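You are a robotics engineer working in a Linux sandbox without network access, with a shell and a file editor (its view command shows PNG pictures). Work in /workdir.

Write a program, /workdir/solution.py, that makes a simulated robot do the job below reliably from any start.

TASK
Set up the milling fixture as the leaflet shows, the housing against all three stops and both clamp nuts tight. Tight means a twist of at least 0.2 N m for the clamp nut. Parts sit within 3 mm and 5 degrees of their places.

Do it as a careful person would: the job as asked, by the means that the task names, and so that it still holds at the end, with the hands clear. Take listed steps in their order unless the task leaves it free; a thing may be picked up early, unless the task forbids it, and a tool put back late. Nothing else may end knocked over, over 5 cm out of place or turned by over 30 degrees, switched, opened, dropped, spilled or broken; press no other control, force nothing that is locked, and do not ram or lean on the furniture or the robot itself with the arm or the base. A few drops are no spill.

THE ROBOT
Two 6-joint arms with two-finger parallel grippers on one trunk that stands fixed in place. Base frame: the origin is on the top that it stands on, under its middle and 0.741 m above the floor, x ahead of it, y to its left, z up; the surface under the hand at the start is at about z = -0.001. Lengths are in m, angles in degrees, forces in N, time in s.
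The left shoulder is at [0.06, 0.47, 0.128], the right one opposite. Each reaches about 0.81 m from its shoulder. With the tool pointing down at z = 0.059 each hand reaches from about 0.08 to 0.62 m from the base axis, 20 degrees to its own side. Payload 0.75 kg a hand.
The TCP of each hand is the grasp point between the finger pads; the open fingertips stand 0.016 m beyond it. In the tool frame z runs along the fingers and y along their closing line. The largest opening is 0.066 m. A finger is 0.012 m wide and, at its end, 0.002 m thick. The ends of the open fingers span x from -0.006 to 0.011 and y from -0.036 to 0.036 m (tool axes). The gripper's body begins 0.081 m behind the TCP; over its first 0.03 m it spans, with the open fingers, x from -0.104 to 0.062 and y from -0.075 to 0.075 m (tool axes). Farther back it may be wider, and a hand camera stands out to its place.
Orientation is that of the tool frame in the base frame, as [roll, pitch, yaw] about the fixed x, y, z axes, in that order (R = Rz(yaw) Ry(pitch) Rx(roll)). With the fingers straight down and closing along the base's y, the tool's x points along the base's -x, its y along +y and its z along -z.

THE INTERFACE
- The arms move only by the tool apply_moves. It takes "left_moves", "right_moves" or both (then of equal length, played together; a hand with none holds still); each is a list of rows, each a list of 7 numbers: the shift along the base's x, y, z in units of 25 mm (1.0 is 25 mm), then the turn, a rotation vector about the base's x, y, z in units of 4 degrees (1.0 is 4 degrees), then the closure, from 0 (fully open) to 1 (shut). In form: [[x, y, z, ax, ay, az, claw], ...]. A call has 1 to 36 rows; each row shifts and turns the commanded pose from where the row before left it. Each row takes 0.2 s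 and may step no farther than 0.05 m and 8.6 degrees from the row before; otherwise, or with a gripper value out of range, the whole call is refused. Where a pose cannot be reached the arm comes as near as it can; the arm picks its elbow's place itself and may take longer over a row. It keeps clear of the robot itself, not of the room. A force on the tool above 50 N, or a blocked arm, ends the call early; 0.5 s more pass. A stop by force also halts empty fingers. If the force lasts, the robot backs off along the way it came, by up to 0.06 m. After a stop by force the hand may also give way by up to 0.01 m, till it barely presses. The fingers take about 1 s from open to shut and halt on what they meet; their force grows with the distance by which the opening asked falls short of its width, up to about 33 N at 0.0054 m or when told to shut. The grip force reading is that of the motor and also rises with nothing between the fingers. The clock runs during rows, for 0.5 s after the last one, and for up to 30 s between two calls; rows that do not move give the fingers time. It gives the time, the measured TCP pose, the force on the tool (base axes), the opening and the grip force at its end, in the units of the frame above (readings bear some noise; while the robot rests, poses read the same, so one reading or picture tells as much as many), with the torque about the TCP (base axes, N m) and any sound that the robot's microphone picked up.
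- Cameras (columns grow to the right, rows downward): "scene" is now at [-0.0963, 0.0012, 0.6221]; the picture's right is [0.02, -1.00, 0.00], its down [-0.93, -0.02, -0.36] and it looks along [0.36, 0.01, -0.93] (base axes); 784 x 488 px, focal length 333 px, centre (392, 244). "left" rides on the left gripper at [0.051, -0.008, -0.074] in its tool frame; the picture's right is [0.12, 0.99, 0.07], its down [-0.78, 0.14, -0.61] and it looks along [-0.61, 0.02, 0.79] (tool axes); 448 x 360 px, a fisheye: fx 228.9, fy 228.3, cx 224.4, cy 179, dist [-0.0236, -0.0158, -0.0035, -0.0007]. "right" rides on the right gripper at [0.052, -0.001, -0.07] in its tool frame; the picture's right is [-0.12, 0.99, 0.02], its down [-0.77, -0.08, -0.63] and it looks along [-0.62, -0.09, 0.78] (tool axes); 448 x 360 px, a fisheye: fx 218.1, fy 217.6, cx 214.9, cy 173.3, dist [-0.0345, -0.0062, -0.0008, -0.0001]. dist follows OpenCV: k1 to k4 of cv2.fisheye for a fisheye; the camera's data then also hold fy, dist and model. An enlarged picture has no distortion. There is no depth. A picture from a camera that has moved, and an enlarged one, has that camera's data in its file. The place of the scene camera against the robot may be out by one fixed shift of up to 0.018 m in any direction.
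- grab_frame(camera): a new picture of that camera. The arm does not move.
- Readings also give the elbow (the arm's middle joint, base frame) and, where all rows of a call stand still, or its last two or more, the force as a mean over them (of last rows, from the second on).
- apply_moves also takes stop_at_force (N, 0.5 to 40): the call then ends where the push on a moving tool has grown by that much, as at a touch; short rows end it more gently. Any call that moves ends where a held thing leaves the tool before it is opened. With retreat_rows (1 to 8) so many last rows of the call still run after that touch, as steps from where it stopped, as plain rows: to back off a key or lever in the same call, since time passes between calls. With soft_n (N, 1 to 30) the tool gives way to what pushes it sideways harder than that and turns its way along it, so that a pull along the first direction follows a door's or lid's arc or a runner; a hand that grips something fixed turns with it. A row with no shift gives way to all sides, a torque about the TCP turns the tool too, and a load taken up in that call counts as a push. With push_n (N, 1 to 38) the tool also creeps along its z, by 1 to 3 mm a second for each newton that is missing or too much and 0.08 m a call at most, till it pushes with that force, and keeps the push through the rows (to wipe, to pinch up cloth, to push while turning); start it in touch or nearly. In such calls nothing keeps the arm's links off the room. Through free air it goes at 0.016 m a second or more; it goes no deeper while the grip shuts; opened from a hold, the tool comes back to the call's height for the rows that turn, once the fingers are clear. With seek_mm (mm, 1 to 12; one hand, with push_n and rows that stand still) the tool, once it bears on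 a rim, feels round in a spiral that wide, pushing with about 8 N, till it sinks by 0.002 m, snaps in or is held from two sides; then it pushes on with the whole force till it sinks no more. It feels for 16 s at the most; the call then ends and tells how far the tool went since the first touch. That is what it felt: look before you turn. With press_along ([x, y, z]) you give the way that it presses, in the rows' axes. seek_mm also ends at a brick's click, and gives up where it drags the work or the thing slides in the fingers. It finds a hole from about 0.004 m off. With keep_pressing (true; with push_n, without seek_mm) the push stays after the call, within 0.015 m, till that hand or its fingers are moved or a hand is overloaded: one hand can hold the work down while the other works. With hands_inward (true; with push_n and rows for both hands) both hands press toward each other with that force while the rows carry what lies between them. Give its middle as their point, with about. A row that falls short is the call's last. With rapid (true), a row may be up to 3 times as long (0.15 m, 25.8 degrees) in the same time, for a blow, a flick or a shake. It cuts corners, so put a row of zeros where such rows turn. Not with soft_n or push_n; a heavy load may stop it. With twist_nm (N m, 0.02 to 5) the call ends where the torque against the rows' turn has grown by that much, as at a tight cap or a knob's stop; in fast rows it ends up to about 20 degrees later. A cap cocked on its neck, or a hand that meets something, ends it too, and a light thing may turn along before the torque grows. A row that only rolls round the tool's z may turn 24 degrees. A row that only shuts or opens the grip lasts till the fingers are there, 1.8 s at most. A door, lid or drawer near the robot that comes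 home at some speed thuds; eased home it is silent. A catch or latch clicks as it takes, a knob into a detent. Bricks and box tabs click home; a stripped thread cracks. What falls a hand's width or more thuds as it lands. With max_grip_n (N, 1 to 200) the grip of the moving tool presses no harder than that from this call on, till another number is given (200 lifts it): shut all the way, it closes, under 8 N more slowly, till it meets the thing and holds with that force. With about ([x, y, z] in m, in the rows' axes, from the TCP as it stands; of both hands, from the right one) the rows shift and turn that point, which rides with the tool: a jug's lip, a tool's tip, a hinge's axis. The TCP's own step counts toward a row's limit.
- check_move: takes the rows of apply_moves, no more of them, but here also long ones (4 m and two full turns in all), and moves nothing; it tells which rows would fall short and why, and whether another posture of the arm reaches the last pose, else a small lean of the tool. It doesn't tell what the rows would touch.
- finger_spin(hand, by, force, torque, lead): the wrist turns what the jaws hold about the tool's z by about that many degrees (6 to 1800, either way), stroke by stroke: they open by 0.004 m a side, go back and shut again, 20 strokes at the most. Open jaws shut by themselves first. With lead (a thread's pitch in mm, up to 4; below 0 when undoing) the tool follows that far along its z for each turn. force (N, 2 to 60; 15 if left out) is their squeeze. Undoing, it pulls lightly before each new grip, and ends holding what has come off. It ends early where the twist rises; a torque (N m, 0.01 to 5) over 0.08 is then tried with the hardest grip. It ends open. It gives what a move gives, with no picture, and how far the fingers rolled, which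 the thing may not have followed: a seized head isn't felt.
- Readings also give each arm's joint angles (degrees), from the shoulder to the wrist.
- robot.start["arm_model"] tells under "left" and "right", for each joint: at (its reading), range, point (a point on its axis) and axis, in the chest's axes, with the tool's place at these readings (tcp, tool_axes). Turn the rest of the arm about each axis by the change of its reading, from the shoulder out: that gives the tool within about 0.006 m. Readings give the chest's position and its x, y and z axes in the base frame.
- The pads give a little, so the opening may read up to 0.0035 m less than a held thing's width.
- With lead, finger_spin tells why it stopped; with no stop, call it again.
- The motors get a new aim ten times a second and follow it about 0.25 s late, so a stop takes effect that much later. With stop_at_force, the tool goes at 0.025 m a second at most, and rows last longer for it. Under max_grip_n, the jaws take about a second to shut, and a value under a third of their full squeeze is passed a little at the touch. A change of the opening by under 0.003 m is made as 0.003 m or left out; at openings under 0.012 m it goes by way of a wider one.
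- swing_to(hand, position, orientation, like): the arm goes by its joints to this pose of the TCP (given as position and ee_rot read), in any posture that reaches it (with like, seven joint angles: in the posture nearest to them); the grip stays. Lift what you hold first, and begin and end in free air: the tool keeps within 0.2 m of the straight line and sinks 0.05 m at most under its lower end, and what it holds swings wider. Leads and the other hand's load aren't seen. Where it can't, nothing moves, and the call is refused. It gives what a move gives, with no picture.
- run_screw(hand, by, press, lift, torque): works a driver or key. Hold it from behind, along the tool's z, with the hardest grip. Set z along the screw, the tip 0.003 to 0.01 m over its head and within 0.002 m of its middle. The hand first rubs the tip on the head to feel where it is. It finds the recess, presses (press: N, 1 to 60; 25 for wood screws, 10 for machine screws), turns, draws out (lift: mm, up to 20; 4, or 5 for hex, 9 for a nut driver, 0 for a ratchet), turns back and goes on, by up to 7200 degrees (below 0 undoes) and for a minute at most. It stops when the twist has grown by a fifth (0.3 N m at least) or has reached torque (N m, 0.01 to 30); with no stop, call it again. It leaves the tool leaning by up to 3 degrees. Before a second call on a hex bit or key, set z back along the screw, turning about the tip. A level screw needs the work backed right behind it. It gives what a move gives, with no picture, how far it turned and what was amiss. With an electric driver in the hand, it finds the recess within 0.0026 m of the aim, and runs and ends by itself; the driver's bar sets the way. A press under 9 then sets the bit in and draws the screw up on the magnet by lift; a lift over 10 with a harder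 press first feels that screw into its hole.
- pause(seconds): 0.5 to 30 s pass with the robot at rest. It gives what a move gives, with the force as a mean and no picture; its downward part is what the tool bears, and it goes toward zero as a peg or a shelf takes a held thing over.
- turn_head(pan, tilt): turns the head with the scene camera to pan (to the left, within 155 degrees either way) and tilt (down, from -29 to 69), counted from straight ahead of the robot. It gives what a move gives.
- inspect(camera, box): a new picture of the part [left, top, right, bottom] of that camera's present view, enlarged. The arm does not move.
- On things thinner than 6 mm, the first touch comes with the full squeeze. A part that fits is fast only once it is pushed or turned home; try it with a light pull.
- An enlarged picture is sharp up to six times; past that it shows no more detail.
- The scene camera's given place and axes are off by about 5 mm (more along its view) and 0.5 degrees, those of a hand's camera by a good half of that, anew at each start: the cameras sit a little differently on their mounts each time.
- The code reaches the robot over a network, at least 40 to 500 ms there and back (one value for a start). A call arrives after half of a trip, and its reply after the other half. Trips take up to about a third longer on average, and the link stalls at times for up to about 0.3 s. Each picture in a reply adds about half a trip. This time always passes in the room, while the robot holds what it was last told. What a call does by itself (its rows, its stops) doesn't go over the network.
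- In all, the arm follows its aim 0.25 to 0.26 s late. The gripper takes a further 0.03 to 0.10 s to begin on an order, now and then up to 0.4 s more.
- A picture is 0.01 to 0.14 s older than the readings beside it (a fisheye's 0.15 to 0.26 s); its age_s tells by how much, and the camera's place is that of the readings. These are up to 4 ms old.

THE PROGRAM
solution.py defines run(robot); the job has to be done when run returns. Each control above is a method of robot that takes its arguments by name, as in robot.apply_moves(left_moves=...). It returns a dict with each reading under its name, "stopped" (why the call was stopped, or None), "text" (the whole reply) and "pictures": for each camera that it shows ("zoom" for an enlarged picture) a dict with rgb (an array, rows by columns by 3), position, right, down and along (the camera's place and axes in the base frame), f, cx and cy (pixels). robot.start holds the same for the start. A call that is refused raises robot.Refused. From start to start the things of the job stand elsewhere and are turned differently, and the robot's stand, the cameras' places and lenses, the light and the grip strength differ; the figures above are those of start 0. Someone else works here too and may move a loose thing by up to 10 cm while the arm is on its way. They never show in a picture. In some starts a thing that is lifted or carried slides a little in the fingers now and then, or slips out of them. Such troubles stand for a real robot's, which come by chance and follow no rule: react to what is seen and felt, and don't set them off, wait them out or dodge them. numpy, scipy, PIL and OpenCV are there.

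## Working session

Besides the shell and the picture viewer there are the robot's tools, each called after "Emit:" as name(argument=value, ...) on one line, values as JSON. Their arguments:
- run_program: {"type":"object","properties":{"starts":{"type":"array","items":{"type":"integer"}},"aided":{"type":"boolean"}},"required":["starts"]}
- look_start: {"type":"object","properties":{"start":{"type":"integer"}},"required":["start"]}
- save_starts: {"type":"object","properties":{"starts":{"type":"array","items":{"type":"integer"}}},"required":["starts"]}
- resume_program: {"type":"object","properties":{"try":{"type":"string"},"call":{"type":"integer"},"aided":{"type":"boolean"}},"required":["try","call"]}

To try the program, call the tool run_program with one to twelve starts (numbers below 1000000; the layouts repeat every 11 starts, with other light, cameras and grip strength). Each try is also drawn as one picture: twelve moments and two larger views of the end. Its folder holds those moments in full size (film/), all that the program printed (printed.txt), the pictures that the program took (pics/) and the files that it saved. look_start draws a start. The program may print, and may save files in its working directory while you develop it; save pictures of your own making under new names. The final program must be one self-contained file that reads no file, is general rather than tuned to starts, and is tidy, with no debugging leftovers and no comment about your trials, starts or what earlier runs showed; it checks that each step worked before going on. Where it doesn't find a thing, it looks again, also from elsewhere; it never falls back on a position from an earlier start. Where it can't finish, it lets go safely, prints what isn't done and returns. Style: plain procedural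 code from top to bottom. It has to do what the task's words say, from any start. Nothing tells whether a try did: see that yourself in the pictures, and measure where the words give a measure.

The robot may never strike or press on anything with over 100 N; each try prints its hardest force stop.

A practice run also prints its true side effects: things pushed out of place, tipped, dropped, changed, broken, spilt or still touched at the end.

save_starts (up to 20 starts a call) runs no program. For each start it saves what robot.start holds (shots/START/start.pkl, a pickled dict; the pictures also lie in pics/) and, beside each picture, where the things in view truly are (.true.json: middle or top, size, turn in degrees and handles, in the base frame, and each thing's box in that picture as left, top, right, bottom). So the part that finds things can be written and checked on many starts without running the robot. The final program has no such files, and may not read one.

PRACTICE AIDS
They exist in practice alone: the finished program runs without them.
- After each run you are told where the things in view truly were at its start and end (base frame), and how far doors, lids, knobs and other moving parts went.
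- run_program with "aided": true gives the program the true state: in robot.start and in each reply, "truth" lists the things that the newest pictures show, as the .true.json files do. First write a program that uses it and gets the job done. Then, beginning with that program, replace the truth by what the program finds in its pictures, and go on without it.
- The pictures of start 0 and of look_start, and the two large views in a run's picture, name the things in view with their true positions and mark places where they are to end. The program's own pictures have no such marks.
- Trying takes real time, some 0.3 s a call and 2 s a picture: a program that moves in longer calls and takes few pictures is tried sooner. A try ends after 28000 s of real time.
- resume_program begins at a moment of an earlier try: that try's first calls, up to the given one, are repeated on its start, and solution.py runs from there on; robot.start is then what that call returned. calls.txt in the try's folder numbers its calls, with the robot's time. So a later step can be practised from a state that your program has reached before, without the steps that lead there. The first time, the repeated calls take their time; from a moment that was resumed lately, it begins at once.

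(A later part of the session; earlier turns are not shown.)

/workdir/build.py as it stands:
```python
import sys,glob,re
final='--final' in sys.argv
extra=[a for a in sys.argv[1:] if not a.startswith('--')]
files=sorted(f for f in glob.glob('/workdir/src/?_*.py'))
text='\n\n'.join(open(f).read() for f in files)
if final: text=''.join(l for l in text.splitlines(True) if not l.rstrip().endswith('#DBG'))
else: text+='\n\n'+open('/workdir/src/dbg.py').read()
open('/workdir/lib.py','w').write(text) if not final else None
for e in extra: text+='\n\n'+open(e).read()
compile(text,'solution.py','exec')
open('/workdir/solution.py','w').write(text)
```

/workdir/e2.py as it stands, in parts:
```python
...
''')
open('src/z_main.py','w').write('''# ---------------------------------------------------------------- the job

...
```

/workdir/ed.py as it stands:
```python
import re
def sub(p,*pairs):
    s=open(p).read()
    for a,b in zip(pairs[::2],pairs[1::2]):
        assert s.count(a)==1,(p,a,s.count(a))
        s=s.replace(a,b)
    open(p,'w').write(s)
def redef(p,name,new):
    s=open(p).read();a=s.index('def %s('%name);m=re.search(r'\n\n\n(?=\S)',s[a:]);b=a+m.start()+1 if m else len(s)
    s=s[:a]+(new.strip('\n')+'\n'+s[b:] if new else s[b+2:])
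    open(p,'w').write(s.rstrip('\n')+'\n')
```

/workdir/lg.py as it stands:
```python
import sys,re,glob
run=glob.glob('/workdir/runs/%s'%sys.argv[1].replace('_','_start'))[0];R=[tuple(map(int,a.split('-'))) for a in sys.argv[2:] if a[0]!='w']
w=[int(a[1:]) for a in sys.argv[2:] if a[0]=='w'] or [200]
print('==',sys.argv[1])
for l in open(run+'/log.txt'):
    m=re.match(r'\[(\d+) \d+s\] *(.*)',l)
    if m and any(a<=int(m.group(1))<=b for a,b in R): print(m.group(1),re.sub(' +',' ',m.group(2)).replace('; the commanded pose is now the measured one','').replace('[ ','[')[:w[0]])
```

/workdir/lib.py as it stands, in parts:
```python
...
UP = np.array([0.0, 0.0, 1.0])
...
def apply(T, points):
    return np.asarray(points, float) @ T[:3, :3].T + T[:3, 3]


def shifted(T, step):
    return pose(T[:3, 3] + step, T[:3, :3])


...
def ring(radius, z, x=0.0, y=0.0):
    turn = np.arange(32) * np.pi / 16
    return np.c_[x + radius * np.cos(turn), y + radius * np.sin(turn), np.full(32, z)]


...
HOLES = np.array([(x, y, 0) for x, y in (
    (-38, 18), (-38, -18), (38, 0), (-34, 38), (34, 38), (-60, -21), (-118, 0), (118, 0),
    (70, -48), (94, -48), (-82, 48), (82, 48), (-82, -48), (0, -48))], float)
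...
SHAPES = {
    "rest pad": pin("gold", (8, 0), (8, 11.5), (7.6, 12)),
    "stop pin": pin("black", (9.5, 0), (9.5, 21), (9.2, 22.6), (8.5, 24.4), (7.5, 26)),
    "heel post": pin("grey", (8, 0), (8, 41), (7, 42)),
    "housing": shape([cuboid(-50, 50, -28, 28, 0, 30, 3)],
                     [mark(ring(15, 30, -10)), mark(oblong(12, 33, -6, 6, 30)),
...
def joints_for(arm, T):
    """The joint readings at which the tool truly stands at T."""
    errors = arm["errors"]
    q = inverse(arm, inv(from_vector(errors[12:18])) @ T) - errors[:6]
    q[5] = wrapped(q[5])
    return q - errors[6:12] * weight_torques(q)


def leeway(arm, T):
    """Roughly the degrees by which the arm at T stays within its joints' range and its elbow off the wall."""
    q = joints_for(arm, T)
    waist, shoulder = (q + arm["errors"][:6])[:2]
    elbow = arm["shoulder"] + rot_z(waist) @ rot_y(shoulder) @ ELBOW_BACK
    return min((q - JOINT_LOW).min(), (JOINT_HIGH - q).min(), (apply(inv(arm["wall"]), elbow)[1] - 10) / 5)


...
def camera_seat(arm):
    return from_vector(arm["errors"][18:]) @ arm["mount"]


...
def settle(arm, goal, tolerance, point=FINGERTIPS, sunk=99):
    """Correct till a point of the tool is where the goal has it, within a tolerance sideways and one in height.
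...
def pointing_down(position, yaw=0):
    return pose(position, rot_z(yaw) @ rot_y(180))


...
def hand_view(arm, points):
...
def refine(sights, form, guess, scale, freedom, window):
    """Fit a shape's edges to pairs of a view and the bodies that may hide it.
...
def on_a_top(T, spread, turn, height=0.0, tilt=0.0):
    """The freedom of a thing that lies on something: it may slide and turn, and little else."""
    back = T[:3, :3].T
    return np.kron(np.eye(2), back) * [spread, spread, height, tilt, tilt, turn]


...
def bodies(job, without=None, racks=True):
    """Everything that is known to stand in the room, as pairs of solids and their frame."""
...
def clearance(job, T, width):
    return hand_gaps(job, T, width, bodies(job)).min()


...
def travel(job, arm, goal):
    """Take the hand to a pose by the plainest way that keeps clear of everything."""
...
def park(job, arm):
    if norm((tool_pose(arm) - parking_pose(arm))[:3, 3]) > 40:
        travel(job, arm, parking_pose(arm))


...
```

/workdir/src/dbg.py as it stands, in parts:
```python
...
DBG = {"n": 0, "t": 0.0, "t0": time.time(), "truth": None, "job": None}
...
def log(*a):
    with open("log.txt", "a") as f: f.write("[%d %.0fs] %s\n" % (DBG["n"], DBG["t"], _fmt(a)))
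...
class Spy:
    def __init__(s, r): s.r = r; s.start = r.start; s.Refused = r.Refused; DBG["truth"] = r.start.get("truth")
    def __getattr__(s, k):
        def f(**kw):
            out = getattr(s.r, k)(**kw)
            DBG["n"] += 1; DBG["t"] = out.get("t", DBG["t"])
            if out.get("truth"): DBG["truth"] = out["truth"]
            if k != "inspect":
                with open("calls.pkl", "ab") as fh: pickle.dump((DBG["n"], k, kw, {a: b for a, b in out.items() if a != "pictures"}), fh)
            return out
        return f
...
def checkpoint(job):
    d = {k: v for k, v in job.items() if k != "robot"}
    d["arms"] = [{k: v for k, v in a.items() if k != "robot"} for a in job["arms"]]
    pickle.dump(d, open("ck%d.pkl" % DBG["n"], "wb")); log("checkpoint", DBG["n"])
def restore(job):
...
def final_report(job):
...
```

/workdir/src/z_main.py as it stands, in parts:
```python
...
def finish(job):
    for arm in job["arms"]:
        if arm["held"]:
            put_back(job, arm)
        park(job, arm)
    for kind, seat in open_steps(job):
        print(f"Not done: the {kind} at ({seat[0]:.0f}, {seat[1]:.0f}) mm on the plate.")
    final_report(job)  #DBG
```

Emit:
resume_program(try="021_start5", call=496, aided=true)

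```text
start 5: the program crashed; ended at 648 s after 32 calls; force stops 0; side effects: the hand isn't clear of fixture strap; picture: runs/022_start5/film.png
truly, at the start (base frame, m): fixture plate middle [0.208, -0.028, 0.038], turned -97.0 degrees; rest pad middle [0.153, 0.321, 0.015], turned -121.0 degrees; rest pad middle [0.142, 0.272, 0.015], turned -80.0 degrees; rest pad middle [0.262, 0.216, 0.015], turned 58.0 degrees; stop pin middle [0.277, -0.341, 0.022], turned -153.0 degrees; stop pin middle [0.13, 0.224, 0.022], turned 52.0 degrees; stop pin middle [0.281, 0.262, 0.022], turned 78.0 degrees; heel post middle [0.277, -0.291, 0.03], turned -85.0 degrees; heel post middle [0.3, 0.308, 0.03], turned -107.0 degrees; setting block middle [0.275, -0.411, 0.023], turned 89.0 degrees; bearing housing middle [0.174, -0.275, 0.01], turned -81.0 degrees; strap clamp middle [0.033, -0.188, 0.001], turned -84.0 degrees; strap clamp middle [-0.006, -0.31, 0.001], turned -73.0 degrees; clamp nut middle [-0.009, 0.277, 0.003], turned -89.0 degrees; clamp nut middle [0.059, 0.222, 0.003], turned -87.0 degrees; leaflet middle [0.468, 0.059, 0.121], turned -91.0 degrees
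truly, at the end (base frame, m): fixture plate middle [0.208, -0.028, 0.038], turned -97.0 degrees; rest pad middle [0.195, 0.012, 0.017], turned -173.0 degrees; rest pad middle [0.23, 0.008, 0.017], turned -88.0 degrees; rest pad middle [0.204, -0.065, 0.017], turned 51.0 degrees; stop pin middle [0.242, -0.066, 0.024], turned -175.0 degrees; stop pin middle [0.25, 0.002, 0.024], turned 136.0 degrees; stop pin middle [0.194, 0.035, 0.024], turned 27.0 degrees; heel post middle [0.194, -0.144, 0.032], turned -46.0 degrees; heel post middle [0.222, 0.089, 0.032], turned -176.0 degrees; setting block middle [0.151, -0.103, 0.025], turned -97.0 degrees; bearing housing middle [0.209, -0.026, 0.044], turned -96.0 degrees; strap clamp middle [0.218, 0.054, 0.065], turned -95.0 degrees; strap clamp middle [0.198, -0.109, 0.065], turned 83.0 degrees; clamp nut middle [-0.009, 0.277, 0.003], turned -89.0 degrees; clamp nut middle [0.059, 0.222, 0.003], turned -87.0 degrees; heel block middle [0.273, -0.363, 0.005], turned -91.0 degrees
Traceback (most recent call last):
  File "solution.py", line 1727, in run
    if restore(job): work(job); return finish(job)  #DBG
                     ~~~~^^^^^
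  File "solution.py", line 1715, in work
    checkpoint(job)  #DBG
    ~~~~~~~~~~^^^^^
  File "solution.py", line 1777, in checkpoint
    pickle.dump(d, open("ck%d.pkl" % DBG["n"], "wb")); log("checkpoint", DBG["n"])
    ~~~~~~~~~~~^^^^^^^^^^^^^^^^^^^^^^^^^^^^^^^^^^^^^^
_pickle.PicklingError: Can't pickle <class '<run_path>.Spy'>: import of module '<run_path>' failed
```

```bash
cd /workdir && python3 - <<'EOF'
from ed import sub
sub('src/dbg.py','''    d = {k: v for k, v in job.items() if k != "robot"}
    d["arms"] = [{k: v for k, v in a.items() if k != "robot"} for a in job["arms"]]
''','''    d = {k: v for k, v in job.items() if k != "robot"}
''','''    def __getattr__(s, k):
''','''    def __reduce__(s): return (int, ())
    def __getattr__(s, k):
''')
EOF
python3 build.py; python3 lg.py 022_5 0-999 w150
```

```text
== 022_5
496 checkpoint 496
498 plan strap [-10.5 -310.74 -4.12] -> [82 0 42 180] ('right', 0, 0, 180) cost 5.51 [114. -5. 142. 3. 42. 10.] [68. 21. 95. 3. 62. 167.]
498 . travel (120, 0) 17.19 14
501 look strap 0.67 [1.11 0.77 -0.24] 0.35 TRUE[3.5 -0.5 -0.6] tilt 0/0.0
503 look strap 0.73 [-0.01 -0.16 -0.26] -0.06 TRUE[3.5 -0.3 -0.4] tilt 0/0.0
504 . settled 1 [-0.59 0.58] 0.37 tilt [-0.12 -0.18 0.41]
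508 . settled 3 [-0.22 0.17] 0.07 tilt [-0.04 -0.68 -0.33]
509 gripped -0.14 [-0.04 -0.11 0.11 0.04 0.68 0.33] [1.3 -0.8 1.4]
510 held 0.67 [-0.06 0.04 0.03 0.01 0.11 -0.37] TRUE[3.6 -0.6 -0.6] tilt 0/0.0
515 . held 0.79 0.79 [-0. 0.02 0.37 -0. -0.01 0.13] swung 0.79 [-0. 0.03 0.37 -0. -0.03 0.13] 
515 held 0.79 [-0. 0.02 0.37 -0. -0.01 0.13] TRUE[3. 1.1 -0.5] tilt 0/0.1
516 plate 0.74 [-0.49 0.59 -0.31] -0.12 z -0.24
518 . held 0.77 0.77 [0. -0.02 0.01 -0. -0.01 0.04] swung 0.77 [0.01 -0.03 0.02 -0. -0.04 0.04] 
518 held 0.77 [0. -0.02 0.01 -0. -0.01 0.04] TRUE[3.2 1.9 -0.7] tilt 0/0.1
519 plate 0.77 [0.11 0.03 0.12] -0.08 z -0.12
520 . settled 1 [-0.3 0.2] -0.85 tilt [-0.37 0.7 -0.39]
521 . feel [-0.19 -1.23 17.51] -1.79 [0.2 -0.2 -0.5]
522 . home [-0.53 -0.37 -0.13] [0. -1.1 4.4]
527 plate 0.67 [0.06 -0.6 0.16] 0.03 z 0.04
528 look strap 0.77 [-0.59 0.02 -0.21] -0.25 TRUE[3. 2.1 -0.5] tilt 0/0.0
528 placed strap [-0.06 0.59 -0.21] -0.25
```

Emit:
resume_program(try="021_start5", call=496, aided=true)

```text
start 5: the program ran to its end; ended at 1248 s after 434 calls; force stops 0; side effects: none; picture: runs/023_start5/film.png
truly, at the start (base frame, m): fixture plate middle [0.208, -0.028, 0.038], turned -97.0 degrees; rest pad middle [0.153, 0.321, 0.015], turned -121.0 degrees; rest pad middle [0.142, 0.272, 0.015], turned -80.0 degrees; rest pad middle [0.262, 0.216, 0.015], turned 58.0 degrees; stop pin middle [0.277, -0.341, 0.022], turned -153.0 degrees; stop pin middle [0.13, 0.224, 0.022], turned 52.0 degrees; stop pin middle [0.281, 0.262, 0.022], turned 78.0 degrees; heel post middle [0.277, -0.291, 0.03], turned -85.0 degrees; heel post middle [0.3, 0.308, 0.03], turned -107.0 degrees; setting block middle [0.275, -0.411, 0.023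], turned 89.0 degrees; bearing housing middle [0.174, -0.275, 0.01], turned -81.0 degrees; strap clamp middle [0.033, -0.188, 0.001], turned -84.0 degrees; strap clamp middle [-0.006, -0.31, 0.001], turned -73.0 degrees; clamp nut middle [-0.009, 0.277, 0.003], turned -89.0 degrees; clamp nut middle [0.059, 0.222, 0.003], turned -87.0 degrees; leaflet middle [0.468, 0.059, 0.121], turned -91.0 degrees
truly, at the end (base frame, m): fixture plate middle [0.208, -0.027, 0.038], turned -97.0 degrees; rest pad middle [0.195, 0.012, 0.017], turned -173.0 degrees; stop pin middle [0.242, -0.065, 0.024], turned -175.0 degrees; stop pin middle [0.25, 0.002, 0.024], turned 136.0 degrees; stop pin middle [0.194, 0.035, 0.024], turned 27.0 degrees; heel post middle [0.194, -0.144, 0.032], turned -46.0 degrees; heel post middle [0.222, 0.089, 0.032], turned -176.0 degrees; setting block middle [0.151, -0.103, 0.025], turned -97.0 degrees; bearing housing middle [0.209, -0.027, 0.044], turned -96.0 degrees; strap clamp middle [0.218, 0.054, 0.065], turned -94.0 degrees; strap clamp middle [0.198, -0.109, 0.065], turned 83.0 degrees; clamp nut middle [0.218, 0.054, 0.078], turned 66.0 degrees; clamp nut middle [0.198, -0.108, 0.078], turned 144.0 degrees; heel block middle [0.273, -0.363, 0.005], turned -91.0 degrees; stop block middle [0.278, 0.264, 0.005], turned -113.0 degrees; pad block middle [0.139, 0.277, 0.005], turned -103.0 degrees
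```

```bash
cd /workdir && grep -h "placed\|press\|stroke\|END\|MISS\|TROU" runs/023_start5/log.txt | tr -s ' ' | sed 's/, (\[0[^)]*)\]$//' | cut -c1-200
```

```text
[538 658s] placed strap [ 0.02 0.71 -0.16] -0.62
[548 673s] placed housing [-0.6 0.18 0.41] 0.57
[548 673s] placed housing [-0.6 0.18 0.41] 0.57
[556 680s] placed strap [-0.39 -0.18 -0.55] 2.06
[556 680s] placed strap [-0.39 -0.18 -0.55] 2.06
[566 695s] placed strap [-0.15 0.39 -0.43] -0.57
[566 695s] placed strap [-0.15 0.39 -0.43] -0.57
[685 810s] placed nut [ 0.19 -0.45 0.16] 0
[698 838s] . stroke 8 aim -0.6 -1.11 [0.04 0.07 0.05 0.05 0.06 0.05 0.03] [0. 0.2 0.4 0.2 0.4 0.3 0.4] [([0.198, -0.109, 0.084], -63.0, 0)
[710 865s] . stroke 15 aim -1.7 -2.32 [0.07 0.07 0.08 0.07 0.01 0.06 0.01] [0.1 0.5 0.5 0.4 0.3 0.4 0.2] [([0.198, -0.109, 0.083], -3.0, 0)
[722 891s] . stroke 22 aim -2.7 -2.88 [0.06 0.05 0.02 0.03 0.05 0.04 0.07] [0.3 0.2 0.1 0.2 0.3 0.3 0.4] [([0.198, -0.109, 0.082], 58.0, 0)
[735 918s] . stroke 29 aim -3.8 -3.21 [ 0.02 -0.01 0.09 0.05 0.06 0.08 0.01] [0.5 0.9 0.8 0.7 0.6 0.5 0.6] [([0.198, -0.109, 0.081], 119.0, 0)
[748 945s] . stroke 36 aim -4.8 -5.37 [0.06 0.06 0.03 0.04 0.08 0.06 0.05] [0.5 0.3 0.1 0.1 0.2 0.5 0.5] [([0.198, -0.109, 0.08], 178.0, 0)
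[761 971s] . stroke 43 aim -5.8 -5.83 [0.08 0.06 0.07 0.07 0.06 0.09 0.05] [1.1 1.1 1.4 1.1 1.2 1.2 1.1] [([0.198, -0.109, 0.079], -120.0, 0)
[772 992s] . stroke 49 aim -6.9 -6.42 [0.18 0.19 0.26 0.37 0.46 0.41] [0.5 0.1 0.3 0.6 0.1 0.4] [([0.198, -0.109, 0.078], 144.0, 0)
[835 1053s] placed nut [-0.01 0.06 0.07] 0
[847 1080s] . stroke 8 aim -0.6 0.04 [0.05 0.04 0.02 0.01 0.07 0.04 0.03] [0.2 0.3 0.3 0.1 0.2 0.3 0.1] [([0.218, 0.054, 0.084], -142.0, 0)
[860 1107s] . stroke 15 aim -1.7 -4.26 [0.05 0.05 0.05 0.04 0.05 0.09 0.06] [0.9 0.8 0.8 1.3 1.4 0.8 1. ] [([0.218, 0.054, 0.083], -79.0, 0)
[874 1134s] . stroke 22 aim -2.7 -3.94 [0.06 0.08 0.05 0.03 0.05 0.02 0.05] [0.2 0.3 0.2 0.2 0.4 0.3 0.2] [([0.218, 0.054, 0.082], -19.0, 0)
[886 1160s] . stroke 29 aim -3.8 -4.94 [0.08 0.04 0.03 0.03 0.05 0.03 0.1 ] [0.7 0.4 0.6 0.8 0.7 0.7 0.5] [([0.218, 0.054, 0.081], 41.0, 0)
[898 1186s] . stroke 36 aim -4.8 -5.83 [0.07 0.05 0.11 0.05 0.06 0.06 0.07] [0.8 0.7 0.9 0.8 1.1 0.8 0.8] [([0.218, 0.054, 0.08], 103.0, 0)
[913 1215s] . stroke 43 aim -5.8 -6.66 [0.06 0.03 0.06 0.05 0.06 0.06 0.04] [0.9 1. 0.9 1.2 1. 1. 1.2] [([0.218, 0.054, 0.079], 163.0, 0)
[923 1236s] . stroke 48 aim -6.9 -7.27 [0.08 0.41 0.41 0.4 0.33] [0.5 0.6 1. 0.6 0.6] [([0.218, 0.054, 0.078], 66.0, 0)
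[930 1247s] END real 911.86 open 0 strap 0.44 [-0.1 0. 0.7] strap 0.46 [0.5 0.6 1.5] housing 0.69 [-0.2 -0.1 0.5]
```

```bash
cd /workdir && cat >> src/dbg.py <<'EOF'
def gap_report(job):
    s = job["scale"]; H = [t for t in job["things"] if t["kind"] == "housing" and t["seat"]]
    if not H: return
    arm = job["arms"][int(job["plate"][1, 3] < -40)]; out = []
    for hole, spot in zip(HOLES[3:6], ((-34, 29), (34, 29), (-51, -21))):
        eye = apply(job["plate"], np.array([*spot, 0]) * s) + UP * 195
        goals = [pointing_down([0, 0, 0], yaw) for yaw in range(0, 360, 30)]
        goals = [shifted(T, eye - (T @ camera_seat(arm))[:3, 3]) for T in goals]
        goal = min(goals, key=lambda T: abs(joints_for(arm, T)[5]) + 1000 * (leeway(arm, T) < 0 or clearance(job, T, 40) < 5))
        travel(job, arm, goal); settle(arm, goal, (1, 3))
        view = hand_view(arm, apply(job["plate"], ring(24, 25, *spot) * s))
        P = [t for t in job["things"] if t["seat"] and norm(np.array(t["seat"][:3]) - hole) < 1][0]
        A, a = refine([(view, bodies(job, P))], SHAPES["stop pin"], P["pose"], s, on_a_top(P["pose"], 2, 0), 2)
        B, b = refine([(view, bodies(job, H[0]))], SHAPES["housing"], H[0]["pose"], s, on_a_top(H[0]["pose"], 2, .3), 2)
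        c = (inv(B) @ A)[:3, 3]
        out.append("%d:%.2f(%.2f,%.2f)" % (view["id"], max(c[1] - 28 * s, -c[0] - 50 * s) - 9.5 * s, a, b))
    log("END gaps", *out); park(job, arm)
EOF
python3 - <<'EOF'
from ed import sub
sub('src/z_main.py','    final_report(job)  #DBG','    final_report(job); gap_report(job)  #DBG')
EOF
python3 build.py
```

```text
(no output)
```

Emit:
run_program(starts=[14,15,16,17,18,19,20,21,22,23,24])

```text
start 14: the program ran to its end; ended at 1244 s after 953 calls; force stops 0; side effects: none; picture: runs/024_start14/film.png
truly, at the start (base frame, m): fixture plate middle [0.171, -0.028, 0.037], turned -76.0 degrees; rest pad middle [0.182, 0.291, 0.015], turned -152.0 degrees; rest pad middle [0.062, 0.252, 0.015], turned -169.0 degrees; rest pad middle [0.182, 0.242, 0.015], turned -164.0 degrees; stop pin middle [0.072, 0.3, 0.022], turned -143.0 degrees; stop pin middle [0.053, 0.205, 0.022], turned 31.0 degrees; stop pin middle [0.182, 0.194, 0.022], turned 113.0 degrees; heel post middle [0.339, -0.187, 0.029], turned 170.0 degrees; heel post middle [0.348, -0.235, 0.029], turned -97.0 degrees; setting block middle [0.361, -0.302, 0.023], turned 101.0 degrees; bearing housing middle [0.218, -0.258, 0.01], turned -84.0 degrees; strap clamp middle [0.016, -0.238, 0.002], turned -87.0 degrees; strap clamp middle [0.214, -0.432, 0.002], turned -87.0 degrees; clamp nut middle [0.081, 0.139, 0.003], turned -111.0 degrees; clamp nut middle [-0.045, 0.083, 0.003], turned -42.0 degrees; leaflet middle [0.394, 0.109, 0.124], turned -77.0 degrees
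truly, at the end (base frame, m): fixture plate middle [0.171, -0.028, 0.037], turned -76.0 degrees; rest pad middle [0.145, 0.003, 0.017], turned 162.0 degrees; rest pad middle [0.179, -0.064, 0.017], turned -165.0 degrees; stop pin middle [0.137, 0.024, 0.024], turned -131.0 degrees; stop pin middle [0.199, 0.013, 0.024], turned 137.0 degrees; stop pin middle [0.215, -0.051, 0.024], turned 70.0 degrees; heel post middle [0.143, 0.083, 0.031], turned -131.0 degrees; heel post middle [0.198, -0.14, 0.031], turned -22.0 degrees; setting block middle [0.145, -0.117, 0.024], turned -76.0 degrees; bearing housing middle [0.171, -0.028, 0.043], turned -76.0 degrees; strap clamp middle [0.152, 0.05, 0.064], turned -75.0 degrees; strap clamp middle [0.19, -0.107, 0.064], turned 103.0 degrees; clamp nut middle [0.152, 0.049, 0.077], turned -73.0 degrees; clamp nut middle [0.19, -0.106, 0.077], turned -85.0 degrees; heel block middle [0.351, -0.254, 0.005], turned -79.0 degrees; stop block middle [0.183, 0.245, 0.005], turned -90.0 degrees

start 15: the program ran to its end; ended at 1401 s after 957 calls; force stops 0; side effects: none; picture: runs/024_start15/film.png
truly, at the start (base frame, m): fixture plate middle [0.201, 0.024, 0.039], turned -89.0 degrees; rest pad middle [0.166, 0.323, 0.017], turned 16.0 degrees; rest pad middle [0.169, 0.277, 0.017], turned -39.0 degrees; rest pad middle [0.172, 0.23, 0.017], turned 39.0 degrees; stop pin middle [0.306, -0.14, 0.024], turned -2.0 degrees; stop pin middle [0.306, -0.186, 0.024], turned -20.0 degrees; stop pin middle [0.302, 0.335, 0.024], turned 51.0 degrees; heel post middle [0.301, 0.242, 0.031], turned 88.0 degrees; heel post middle [0.302, 0.288, 0.031], turned 37.0 degrees; setting block middle [0.307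, -0.252, 0.025], turned 90.0 degrees; bearing housing middle [0.186, -0.242, 0.013], turned -59.0 degrees; strap clamp middle [0.009, -0.196, 0.005], turned -84.0 degrees; strap clamp middle [0.085, -0.224, 0.005], turned -98.0 degrees; clamp nut middle [0.033, 0.267, 0.006], turned -80.0 degrees; clamp nut middle [0.027, 0.173, 0.006], turned -53.0 degrees; leaflet middle [0.493, 0.078, 0.133], turned -96.0 degrees
truly, at the end (base frame, m): fixture plate middle [0.201, 0.024, 0.039], turned -89.0 degrees; rest pad middle [0.183, 0.059, 0.019], turned -29.0 degrees; rest pad middle [0.217, 0.06, 0.019], turned -54.0 degrees; rest pad middle [0.201, -0.012, 0.019], turned 54.0 degrees; stop pin middle [0.236, 0.056, 0.026], turned -101.0 degrees; stop pin middle [0.237, -0.007, 0.026], turned -19.0 degrees; stop pin middle [0.181, 0.08, 0.026], turned 35.0 degrees; heel post middle [0.203, -0.086, 0.033], turned 29.0 degrees; heel post middle [0.199, 0.134, 0.033], turned -7.0 degrees; setting block middle [0.158, -0.054, 0.026], turned -88.0 degrees; bearing housing middle [0.202, 0.023, 0.044], turned -89.0 degrees; strap clamp middle [0.2, 0.1, 0.064], turned -90.0 degrees; strap clamp middle [0.202, -0.053, 0.064], turned 90.0 degrees; clamp nut middle [0.2, 0.1, 0.077], turned -71.0 degrees; clamp nut middle [0.202, -0.053, 0.077], turned 53.0 degrees; stop block middle [0.3, 0.289, 0.008], turned -90.0 degrees

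start 16: the program ran to its end; ended at 1475 s after 1135 calls; force stops 0; side effects: none; picture: runs/024_start16/film.png
truly, at the start (base frame, m): fixture plate middle [0.208, -0.028, 0.038], turned -97.0 degrees; rest pad middle [0.153, 0.321, 0.015], turned -121.0 degrees; rest pad middle [0.142, 0.272, 0.015], turned -80.0 degrees; rest pad middle [0.262, 0.216, 0.015], turned 58.0 degrees; stop pin middle [0.277, -0.341, 0.022], turned -153.0 degrees; stop pin middle [0.13, 0.224, 0.022], turned 52.0 degrees; stop pin middle [0.281, 0.262, 0.022], turned 78.0 degrees; heel post middle [0.277, -0.291, 0.03], turned -85.0 degrees; heel post middle [0.3, 0.308, 0.03], turned -107.0 degrees; setting block middle [0.275, -0.411, 0.023], turned 89.0 degrees; bearing housing middle [0.174, -0.275, 0.01], turned -81.0 degrees; strap clamp middle [0.033, -0.188, 0.001], turned -84.0 degrees; strap clamp middle [-0.006, -0.31, 0.001], turned -73.0 degrees; clamp nut middle [-0.009, 0.277, 0.003], turned -89.0 degrees; clamp nut middle [0.059, 0.222, 0.003], turned -87.0 degrees; leaflet middle [0.468, 0.059, 0.121], turned -91.0 degrees
truly, at the end (base frame, m): fixture plate middle [0.208, -0.027, 0.038], turned -97.0 degrees; rest pad middle [0.195, 0.012, 0.017], turned -172.0 degrees; rest pad middle [0.231, 0.008, 0.017], turned -87.0 degrees; rest pad middle [0.204, -0.065, 0.017], turned 52.0 degrees; stop pin middle [0.242, -0.065, 0.024], turned -176.0 degrees; stop pin middle [0.25, 0.001, 0.024], turned 137.0 degrees; stop pin middle [0.195, 0.035, 0.024], turned 27.0 degrees; heel post middle [0.194, -0.144, 0.032], turned -45.0 degrees; heel post middle [0.222, 0.089, 0.032], turned -176.0 degrees; setting block middle [0.151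, -0.103, 0.025], turned -97.0 degrees; bearing housing middle [0.209, -0.027, 0.044], turned -97.0 degrees; strap clamp middle [0.218, 0.054, 0.065], turned -96.0 degrees; strap clamp middle [0.198, -0.109, 0.065], turned 84.0 degrees; clamp nut middle [0.218, 0.054, 0.078], turned 43.0 degrees; clamp nut middle [0.198, -0.109, 0.078], turned 58.0 degrees; heel block middle [0.271, -0.365, 0.005], turned -90.0 degrees

start 17: the program ran to its end; ended at 1583 s after 942 calls; force stops 0; side effects: none; picture: runs/024_start17/film.png
truly, at the start (base frame, m): fixture plate middle [0.209, -0.04, 0.045], turned -84.0 degrees; rest pad middle [0.148, 0.27, 0.02], turned -76.0 degrees; rest pad middle [0.181, 0.228, 0.02], turned 142.0 degrees; rest pad middle [0.213, 0.186, 0.02], turned 120.0 degrees; stop pin middle [0.317, 0.28, 0.028], turned -25.0 degrees; stop pin middle [0.322, 0.227, 0.028], turned 53.0 degrees; stop pin middle [0.327, 0.174, 0.028], turned 173.0 degrees; heel post middle [0.381, -0.225, 0.036], turned 82.0 degrees; heel post middle [0.387, -0.278, 0.036], turned 54.0 degrees; setting block middle [0.395, -0.353, 0.029], turned 96.0 degrees; bearing housing middle [0.305, -0.32, 0.015], turned -78.0 degrees; strap clamp middle [0.189, -0.3, 0.006], turned -103.0 degrees; strap clamp middle [0.212, -0.42, 0.006], turned -29.0 degrees; clamp nut middle [0.036, 0.19, 0.007], turned -98.0 degrees; clamp nut middle [0.071, 0.116, 0.007], turned -106.0 degrees; stop block middle [0.322, 0.227, 0.01], turned -85.0 degrees
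truly, at the end (base frame, m): fixture plate middle [0.209, -0.039, 0.045], turned -84.0 degrees; rest pad middle [0.186, -0.001, 0.022], turned -176.0 degrees; rest pad middle [0.224, 0.003, 0.022], turned 132.0 degrees; rest pad middle [0.213, -0.08, 0.022], turned 110.0 degrees; stop pin middle [0.18, 0.022, 0.03], turned -36.0 degrees; stop pin middle [0.246, 0.001, 0.03], turned 86.0 degrees; stop pin middle [0.253, -0.072, 0.03], turned 175.0 degrees; heel post middle [0.196, 0.086, 0.038], turned 162.0 degrees; heel post middle [0.221, -0.165, 0.038], turned 120.0 degrees; setting block middle [0.167, -0.132, 0.031], turned -84.0 degrees; bearing housing middle [0.21, -0.039, 0.051], turned -84.0 degrees; strap clamp middle [0.2, 0.048, 0.074], turned -84.0 degrees; strap clamp middle [0.218, -0.127, 0.074], turned 97.0 degrees; clamp nut middle [0.2, 0.048, 0.088], turned -47.0 degrees; clamp nut middle [0.218, -0.126, 0.088], turned -95.0 degrees; heel block middle [0.386, -0.302, 0.01], turned -83.0 degrees

start 18: the program ran to its end; ended at 1353 s after 1086 calls; force stops 0; side effects: none; picture: runs/024_start18/film.png
truly, at the start (base frame, m): fixture plate middle [0.193, -0.095, 0.035], turned -90.0 degrees; rest pad middle [0.342, 0.198, 0.013], turned -14.0 degrees; rest pad middle [0.178, 0.245, 0.013], turned 45.0 degrees; rest pad middle [0.195, 0.2, 0.013], turned 0.0 degrees; stop pin middle [0.359, 0.153, 0.02], turned -19.0 degrees; stop pin middle [0.323, -0.364, 0.02], turned 107.0 degrees; stop pin middle [0.161, 0.29, 0.02], turned 120.0 degrees; heel post middle [0.325, 0.243, 0.028], turned -64.0 degrees; heel post middle [0.317, -0.412, 0.028], turned 65.0 degrees; setting block middle [0.308, -0.478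, 0.021], turned 82.0 degrees; bearing housing middle [0.143, -0.316, 0.009], turned -63.0 degrees; strap clamp middle [-0.005, -0.21, 0.0], turned -63.0 degrees; strap clamp middle [0.185, -0.518, 0.0], turned -85.0 degrees; clamp nut middle [0.052, 0.187, 0.002], turned -54.0 degrees; clamp nut middle [0.116, 0.099, 0.002], turned -62.0 degrees; test indicator case middle [0.589, 0.319, 0.01], turned -107.0 degrees
truly, at the end (base frame, m): fixture plate middle [0.192, -0.095, 0.035], turned -90.0 degrees; rest pad middle [0.192, -0.132, 0.015], turned -16.0 degrees; stop pin middle [0.229, -0.063, 0.022], turned 41.0 degrees; stop pin middle [0.229, -0.128, 0.022], turned 59.0 degrees; stop pin middle [0.173, -0.037, 0.022], turned 88.0 degrees; heel post middle [0.193, 0.018, 0.03], turned -110.0 degrees; heel post middle [0.192, -0.208, 0.03], turned 143.0 degrees; setting block middle [0.146, -0.173, 0.023], turned -90.0 degrees; bearing housing middle [0.192, -0.095, 0.041], turned -90.0 degrees; strap clamp middle [0.193, -0.016, 0.062], turned -91.0 degrees; strap clamp middle [0.192, -0.174, 0.062], turned 90.0 degrees; clamp nut middle [0.193, -0.016, 0.075], turned -37.0 degrees; clamp nut middle [0.192, -0.174, 0.075], turned 170.0 degrees; heel block middle [0.309, -0.431, 0.004], turned -97.0 degrees; pad block middle [0.178, 0.246, 0.004], turned -70.0 degrees; stop block middle [0.338, 0.201, 0.004], turned -69.0 degrees

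start 19: the program ran to its end; ended at 1144 s after 903 calls; force stops 0; side effects: none; picture: runs/024_start19/film.png
truly, at the start (base frame, m): fixture plate middle [0.199, 0.017, 0.036], turned -89.0 degrees; rest pad middle [0.169, 0.354, 0.011], turned -8.0 degrees; rest pad middle [0.171, 0.301, 0.011], turned -26.0 degrees; rest pad middle [0.173, 0.248, 0.011], turned -5.0 degrees; stop pin middle [0.297, 0.394, 0.019], turned -50.0 degrees; stop pin middle [0.284, 0.343, 0.019], turned -175.0 degrees; stop pin middle [0.271, 0.291, 0.019], turned -60.0 degrees; heel post middle [0.324, -0.201, 0.027], turned -71.0 degrees; heel post middle [0.324, -0.254, 0.027], turned -36.0 degrees; setting block middle [0.325, -0.328, 0.02], turned 91.0 degrees; bearing housing middle [0.18, -0.214, 0.007], turned -121.0 degrees; strap clamp middle [0.018, -0.157, -0.003], turned -98.0 degrees; strap clamp middle [0.112, -0.313, -0.003], turned -119.0 degrees; clamp nut middle [0.018, 0.167, -0.001], turned -59.0 degrees; clamp nut middle [0.075, 0.173, -0.001], turned -82.0 degrees; leaflet middle [0.518, 0.058, 0.122], turned -86.0 degrees
truly, at the end (base frame, m): fixture plate middle [0.199, 0.017, 0.036], turned -89.0 degrees; rest pad middle [0.179, 0.057, 0.013], turned -98.0 degrees; rest pad middle [0.217, 0.058, 0.013], turned -25.0 degrees; rest pad middle [0.199, -0.023, 0.013], turned 10.0 degrees; stop pin middle [0.175, 0.081, 0.021], turned -54.0 degrees; stop pin middle [0.239, 0.054, 0.021], turned -161.0 degrees; stop pin middle [0.24, -0.018, 0.021], turned 0.0 degrees; heel post middle [0.197, 0.143, 0.029], turned -39.0 degrees; heel post middle [0.201, -0.107, 0.029], turned 10.0 degrees; setting block middle [0.149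, -0.07, 0.022], turned -90.0 degrees; bearing housing middle [0.199, 0.018, 0.042], turned -89.0 degrees; strap clamp middle [0.197, 0.104, 0.065], turned -89.0 degrees; strap clamp middle [0.2, -0.07, 0.065], turned 91.0 degrees; clamp nut middle [0.2, -0.07, 0.079], turned 130.0 degrees; clamp nut middle [0.197, 0.104, 0.079], turned -100.0 degrees; stop block middle [0.283, 0.344, 0.001], turned -105.0 degrees

start 20: the program ran to its end; ended at 762 s after 857 calls; force stops 0; side effects: none; picture: runs/024_start20/film.png
truly, at the start (base frame, m): fixture plate middle [0.145, -0.011, 0.034], turned -82.0 degrees; rest pad middle [0.306, -0.136, 0.013], turned -110.0 degrees; rest pad middle [0.066, 0.305, 0.013], turned -172.0 degrees; rest pad middle [0.219, 0.295, 0.013], turned -59.0 degrees; stop pin middle [0.078, 0.213, 0.019], turned 15.0 degrees; stop pin middle [0.194, 0.256, 0.019], turned -73.0 degrees; stop pin middle [0.072, 0.259, 0.019], turned 145.0 degrees; heel post middle [0.169, 0.217, 0.027], turned -9.0 degrees; heel post middle [0.31, -0.182, 0.027], turned 5.0 degrees; setting block middle [0.316, -0.247, 0.02], turned 95.0 degrees; bearing housing middle [0.199, -0.308, 0.008], turned -72.0 degrees; strap clamp middle [0.1, -0.275, 0.0], turned -60.0 degrees; strap clamp middle [0.0, -0.312, 0.0], turned -72.0 degrees; clamp nut middle [-0.074, 0.098, 0.002], turned -72.0 degrees; clamp nut middle [0.065, 0.137, 0.002], turned -125.0 degrees; leaflet middle [0.451, -0.016, 0.136], turned -85.0 degrees
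truly, at the end (base frame, m): 
Not done: the strap at (82, 0) mm on the plate.
Not done: the nut at (82, 0) mm on the plate.
Not done: the nut at (-82, 0) mm on the plate.

start 21: the program ran to its end; ended at 1306 s after 951 calls; force stops 0; side effects: none; picture: runs/024_start21/film.png
truly, at the start (base frame, m): fixture plate middle [0.186, 0.007, 0.038], turned -84.0 degrees; rest pad middle [0.199, 0.319, 0.014], turned 22.0 degrees; rest pad middle [0.204, 0.266, 0.014], turned -56.0 degrees; rest pad middle [0.208, 0.213, 0.014], turned -10.0 degrees; stop pin middle [0.303, 0.255, 0.021], turned -115.0 degrees; stop pin middle [0.308, 0.202, 0.021], turned -76.0 degrees; stop pin middle [0.313, 0.149, 0.021], turned -87.0 degrees; heel post middle [0.35, -0.209, 0.03], turned -38.0 degrees; heel post middle [0.354, -0.262, 0.03], turned -29.0 degrees; setting block middle [0.36, -0.337, 0.022], turned 95.0 degrees; bearing housing middle [0.264, -0.282, 0.009], turned -100.0 degrees; strap clamp middle [0.02, -0.241, -0.001], turned -103.0 degrees; strap clamp middle [0.251, -0.404, -0.001], turned -89.0 degrees; clamp nut middle [0.07, 0.271, 0.001], turned -93.0 degrees; clamp nut middle [-0.041, 0.179, 0.001], turned -99.0 degrees; leaflet middle [0.505, -0.001, 0.117], turned -86.0 degrees
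truly, at the end (base frame, m): fixture plate middle [0.186, 0.007, 0.038], turned -84.0 degrees; rest pad middle [0.163, 0.045, 0.016], turned -32.0 degrees; rest pad middle [0.201, 0.049, 0.016], turned -63.0 degrees; rest pad middle [0.191, -0.033, 0.016], turned 11.0 degrees; stop pin middle [0.157, 0.069, 0.023], turned -118.0 degrees; stop pin middle [0.223, 0.047, 0.023], turned -39.0 degrees; stop pin middle [0.23, -0.025, 0.023], turned -21.0 degrees; heel post middle [0.173, 0.132, 0.032], turned 28.0 degrees; heel post middle [0.199, -0.118, 0.032], turned 38.0 degrees; setting block middle [0.144, -0.085, 0.024], turned -84.0 degrees; bearing housing middle [0.187, 0.007, 0.045], turned -84.0 degrees; strap clamp middle [0.177, 0.094, 0.067], turned -84.0 degrees; strap clamp middle [0.196, -0.08, 0.067], turned 97.0 degrees; clamp nut middle [0.177, 0.094, 0.082], turned -67.0 degrees; clamp nut middle [0.195, -0.08, 0.082], turned 35.0 degrees; heel block middle [0.353, -0.287, 0.004], turned -86.0 degrees

start 22: the program ran to its end; ended at 1260 s after 950 calls; force stops 0; side effects: none; picture: runs/024_start22/film.png
truly, at the start (base frame, m): fixture plate middle [0.202, 0.007, 0.04], turned -85.0 degrees; rest pad middle [0.136, 0.337, 0.018], turned 147.0 degrees; rest pad middle [0.221, 0.249, 0.018], turned -45.0 degrees; rest pad middle [0.116, 0.243, 0.018], turned 106.0 degrees; stop pin middle [0.217, 0.344, 0.024], turned -6.0 degrees; stop pin middle [0.219, 0.297, 0.024], turned -167.0 degrees; stop pin middle [0.126, 0.29, 0.024], turned 90.0 degrees; heel post middle [0.309, -0.182, 0.032], turned 157.0 degrees; heel post middle [0.312, -0.23, 0.032], turned 26.0 degrees; setting block middle [0.316, -0.297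, 0.025], turned 93.0 degrees; bearing housing middle [0.186, -0.215, 0.013], turned -73.0 degrees; strap clamp middle [0.059, -0.222, 0.005], turned -77.0 degrees; strap clamp middle [0.192, -0.346, 0.005], turned -121.0 degrees; clamp nut middle [0.035, 0.28, 0.006], turned -123.0 degrees; clamp nut middle [0.039, 0.124, 0.006], turned -87.0 degrees; leaflet middle [0.437, 0.117, 0.135], turned -96.0 degrees
truly, at the end (base frame, m): fixture plate middle [0.202, 0.007, 0.04], turned -85.0 degrees; rest pad middle [0.181, 0.041, 0.02], turned 122.0 degrees; rest pad middle [0.216, 0.045, 0.02], turned -24.0 degrees; rest pad middle [0.205, -0.03, 0.02], turned 141.0 degrees; stop pin middle [0.176, 0.063, 0.026], turned -18.0 degrees; stop pin middle [0.235, 0.042, 0.026], turned -134.0 degrees; stop pin middle [0.241, -0.022, 0.026], turned 125.0 degrees; heel post middle [0.192, 0.12, 0.034], turned -168.0 degrees; heel post middle [0.211, -0.106, 0.034], turned 75.0 degrees; setting block middle [0.162, -0.075, 0.027], turned -85.0 degrees; bearing housing middle [0.202, 0.007, 0.046], turned -85.0 degrees; strap clamp middle [0.195, 0.085, 0.066], turned -85.0 degrees; strap clamp middle [0.208, -0.072, 0.066], turned 95.0 degrees; clamp nut middle [0.195, 0.085, 0.079], turned 160.0 degrees; clamp nut middle [0.208, -0.072, 0.079], turned 136.0 degrees; stop block middle [0.215, 0.303, 0.009], turned -89.0 degrees

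start 23: the program ran to its end; ended at 1124 s after 937 calls; force stops 0; side effects: none; picture: runs/024_start23/film.png
truly, at the start (base frame, m): fixture plate middle [0.181, 0.053, 0.036], turned -82.0 degrees; rest pad middle [0.174, 0.353, 0.013], turned -122.0 degrees; rest pad middle [0.154, 0.306, 0.013], turned -112.0 degrees; rest pad middle [0.135, 0.258, 0.013], turned 99.0 degrees; stop pin middle [0.288, 0.307, 0.02], turned 177.0 degrees; stop pin middle [0.294, 0.256, 0.02], turned 154.0 degrees; stop pin middle [0.301, 0.205, 0.02], turned 82.0 degrees; heel post middle [0.371, -0.126, 0.028], turned -73.0 degrees; heel post middle [0.369, -0.177, 0.028], turned 25.0 degrees; setting block middle [0.365, -0.249, 0.021], turned 87.0 degrees; bearing housing middle [0.191, -0.263, 0.008], turned -88.0 degrees; strap clamp middle [0.019, -0.117, -0.001], turned -97.0 degrees; strap clamp middle [0.102, -0.295, -0.001], turned -106.0 degrees; clamp nut middle [0.008, 0.314, 0.0], turned -56.0 degrees; clamp nut middle [0.01, 0.173, 0.0], turned -104.0 degrees; heel block middle [0.368, -0.198, 0.003], turned -93.0 degrees
truly, at the end (base frame, m): fixture plate middle [0.181, 0.053, 0.036], turned -82.0 degrees; rest pad middle [0.158, 0.089, 0.015], turned -175.0 degrees; rest pad middle [0.194, 0.094, 0.015], turned -120.0 degrees; rest pad middle [0.186, 0.014, 0.015], turned 122.0 degrees; stop pin middle [0.151, 0.111, 0.022], turned 154.0 degrees; stop pin middle [0.215, 0.093, 0.022], turned -170.0 degrees; stop pin middle [0.224, 0.024, 0.022], turned 116.0 degrees; heel post middle [0.165, 0.173, 0.03], turned -23.0 degrees; heel post middle [0.197, -0.067, 0.03], turned 78.0 degrees; setting block middle [0.143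, -0.037, 0.023], turned -82.0 degrees; bearing housing middle [0.181, 0.054, 0.043], turned -82.0 degrees; strap clamp middle [0.17, 0.136, 0.064], turned -80.0 degrees; strap clamp middle [0.192, -0.031, 0.064], turned 98.0 degrees; clamp nut middle [0.17, 0.136, 0.078], turned -20.0 degrees; clamp nut middle [0.192, -0.03, 0.078], turned -20.0 degrees; stop block middle [0.293, 0.258, 0.003], turned -83.0 degrees

start 24: the program ran to its end; ended at 1193 s after 1080 calls; force stops 0; side effects: none; picture: runs/024_start24/film.png
truly, at the start (base frame, m): fixture plate middle [0.157, 0.0, 0.037], turned -86.0 degrees; rest pad middle [0.2, 0.308, 0.015], turned 26.0 degrees; rest pad middle [0.118, 0.244, 0.015], turned 97.0 degrees; rest pad middle [0.188, 0.262, 0.015], turned -38.0 degrees; stop pin middle [0.114, 0.291, 0.022], turned 68.0 degrees; stop pin middle [0.286, -0.274, 0.022], turned -166.0 degrees; stop pin middle [0.123, 0.197, 0.022], turned -128.0 degrees; heel post middle [0.276, -0.228, 0.029], turned -144.0 degrees; heel post middle [0.213, 0.353, 0.029], turned -76.0 degrees; setting block middle [0.3, -0.339, 0.022], turned 102.0 degrees; bearing housing middle [0.16, -0.278, 0.011], turned -115.0 degrees; strap clamp middle [-0.038, -0.199, 0.002], turned -65.0 degrees; strap clamp middle [0.103, -0.237, 0.002], turned -114.0 degrees; clamp nut middle [0.012, 0.267, 0.004], turned -50.0 degrees; clamp nut middle [0.037, 0.147, 0.004], turned -64.0 degrees; leaflet middle [0.391, 0.052, 0.14], turned -91.0 degrees
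truly, at the end (base frame, m): fixture plate middle [0.157, 0.0, 0.037], turned -86.0 degrees; rest pad middle [0.137, 0.034, 0.017], turned -31.0 degrees; rest pad middle [0.159, -0.036, 0.017], turned 87.0 degrees; rest pad middle [0.171, 0.037, 0.017], turned -3.0 degrees; stop pin middle [0.132, 0.055, 0.024], turned 60.0 degrees; stop pin middle [0.195, -0.029, 0.023], turned 151.0 degrees; stop pin middle [0.19, 0.035, 0.023], turned -49.0 degrees; heel post middle [0.165, -0.111, 0.031], turned -124.0 degrees; heel post middle [0.148, 0.111, 0.031], turned -133.0 degrees; setting block middle [0.117, -0.081, 0.024], turned -86.0 degrees; bearing housing middle [0.157, 0.001, 0.043], turned -86.0 degrees; strap clamp middle [0.151, 0.077, 0.063], turned -86.0 degrees; strap clamp middle [0.162, -0.078, 0.063], turned 94.0 degrees; clamp nut middle [0.012, 0.267, 0.004], turned -50.0 degrees; clamp nut middle [0.037, 0.147, 0.004], turned -64.0 degrees; heel block middle [0.288, -0.295, 0.006], turned -77.0 degrees
Not done: the nut at (82, 0) mm on the plate.
Not done: the nut at (-82, 0) mm on the plate.
```

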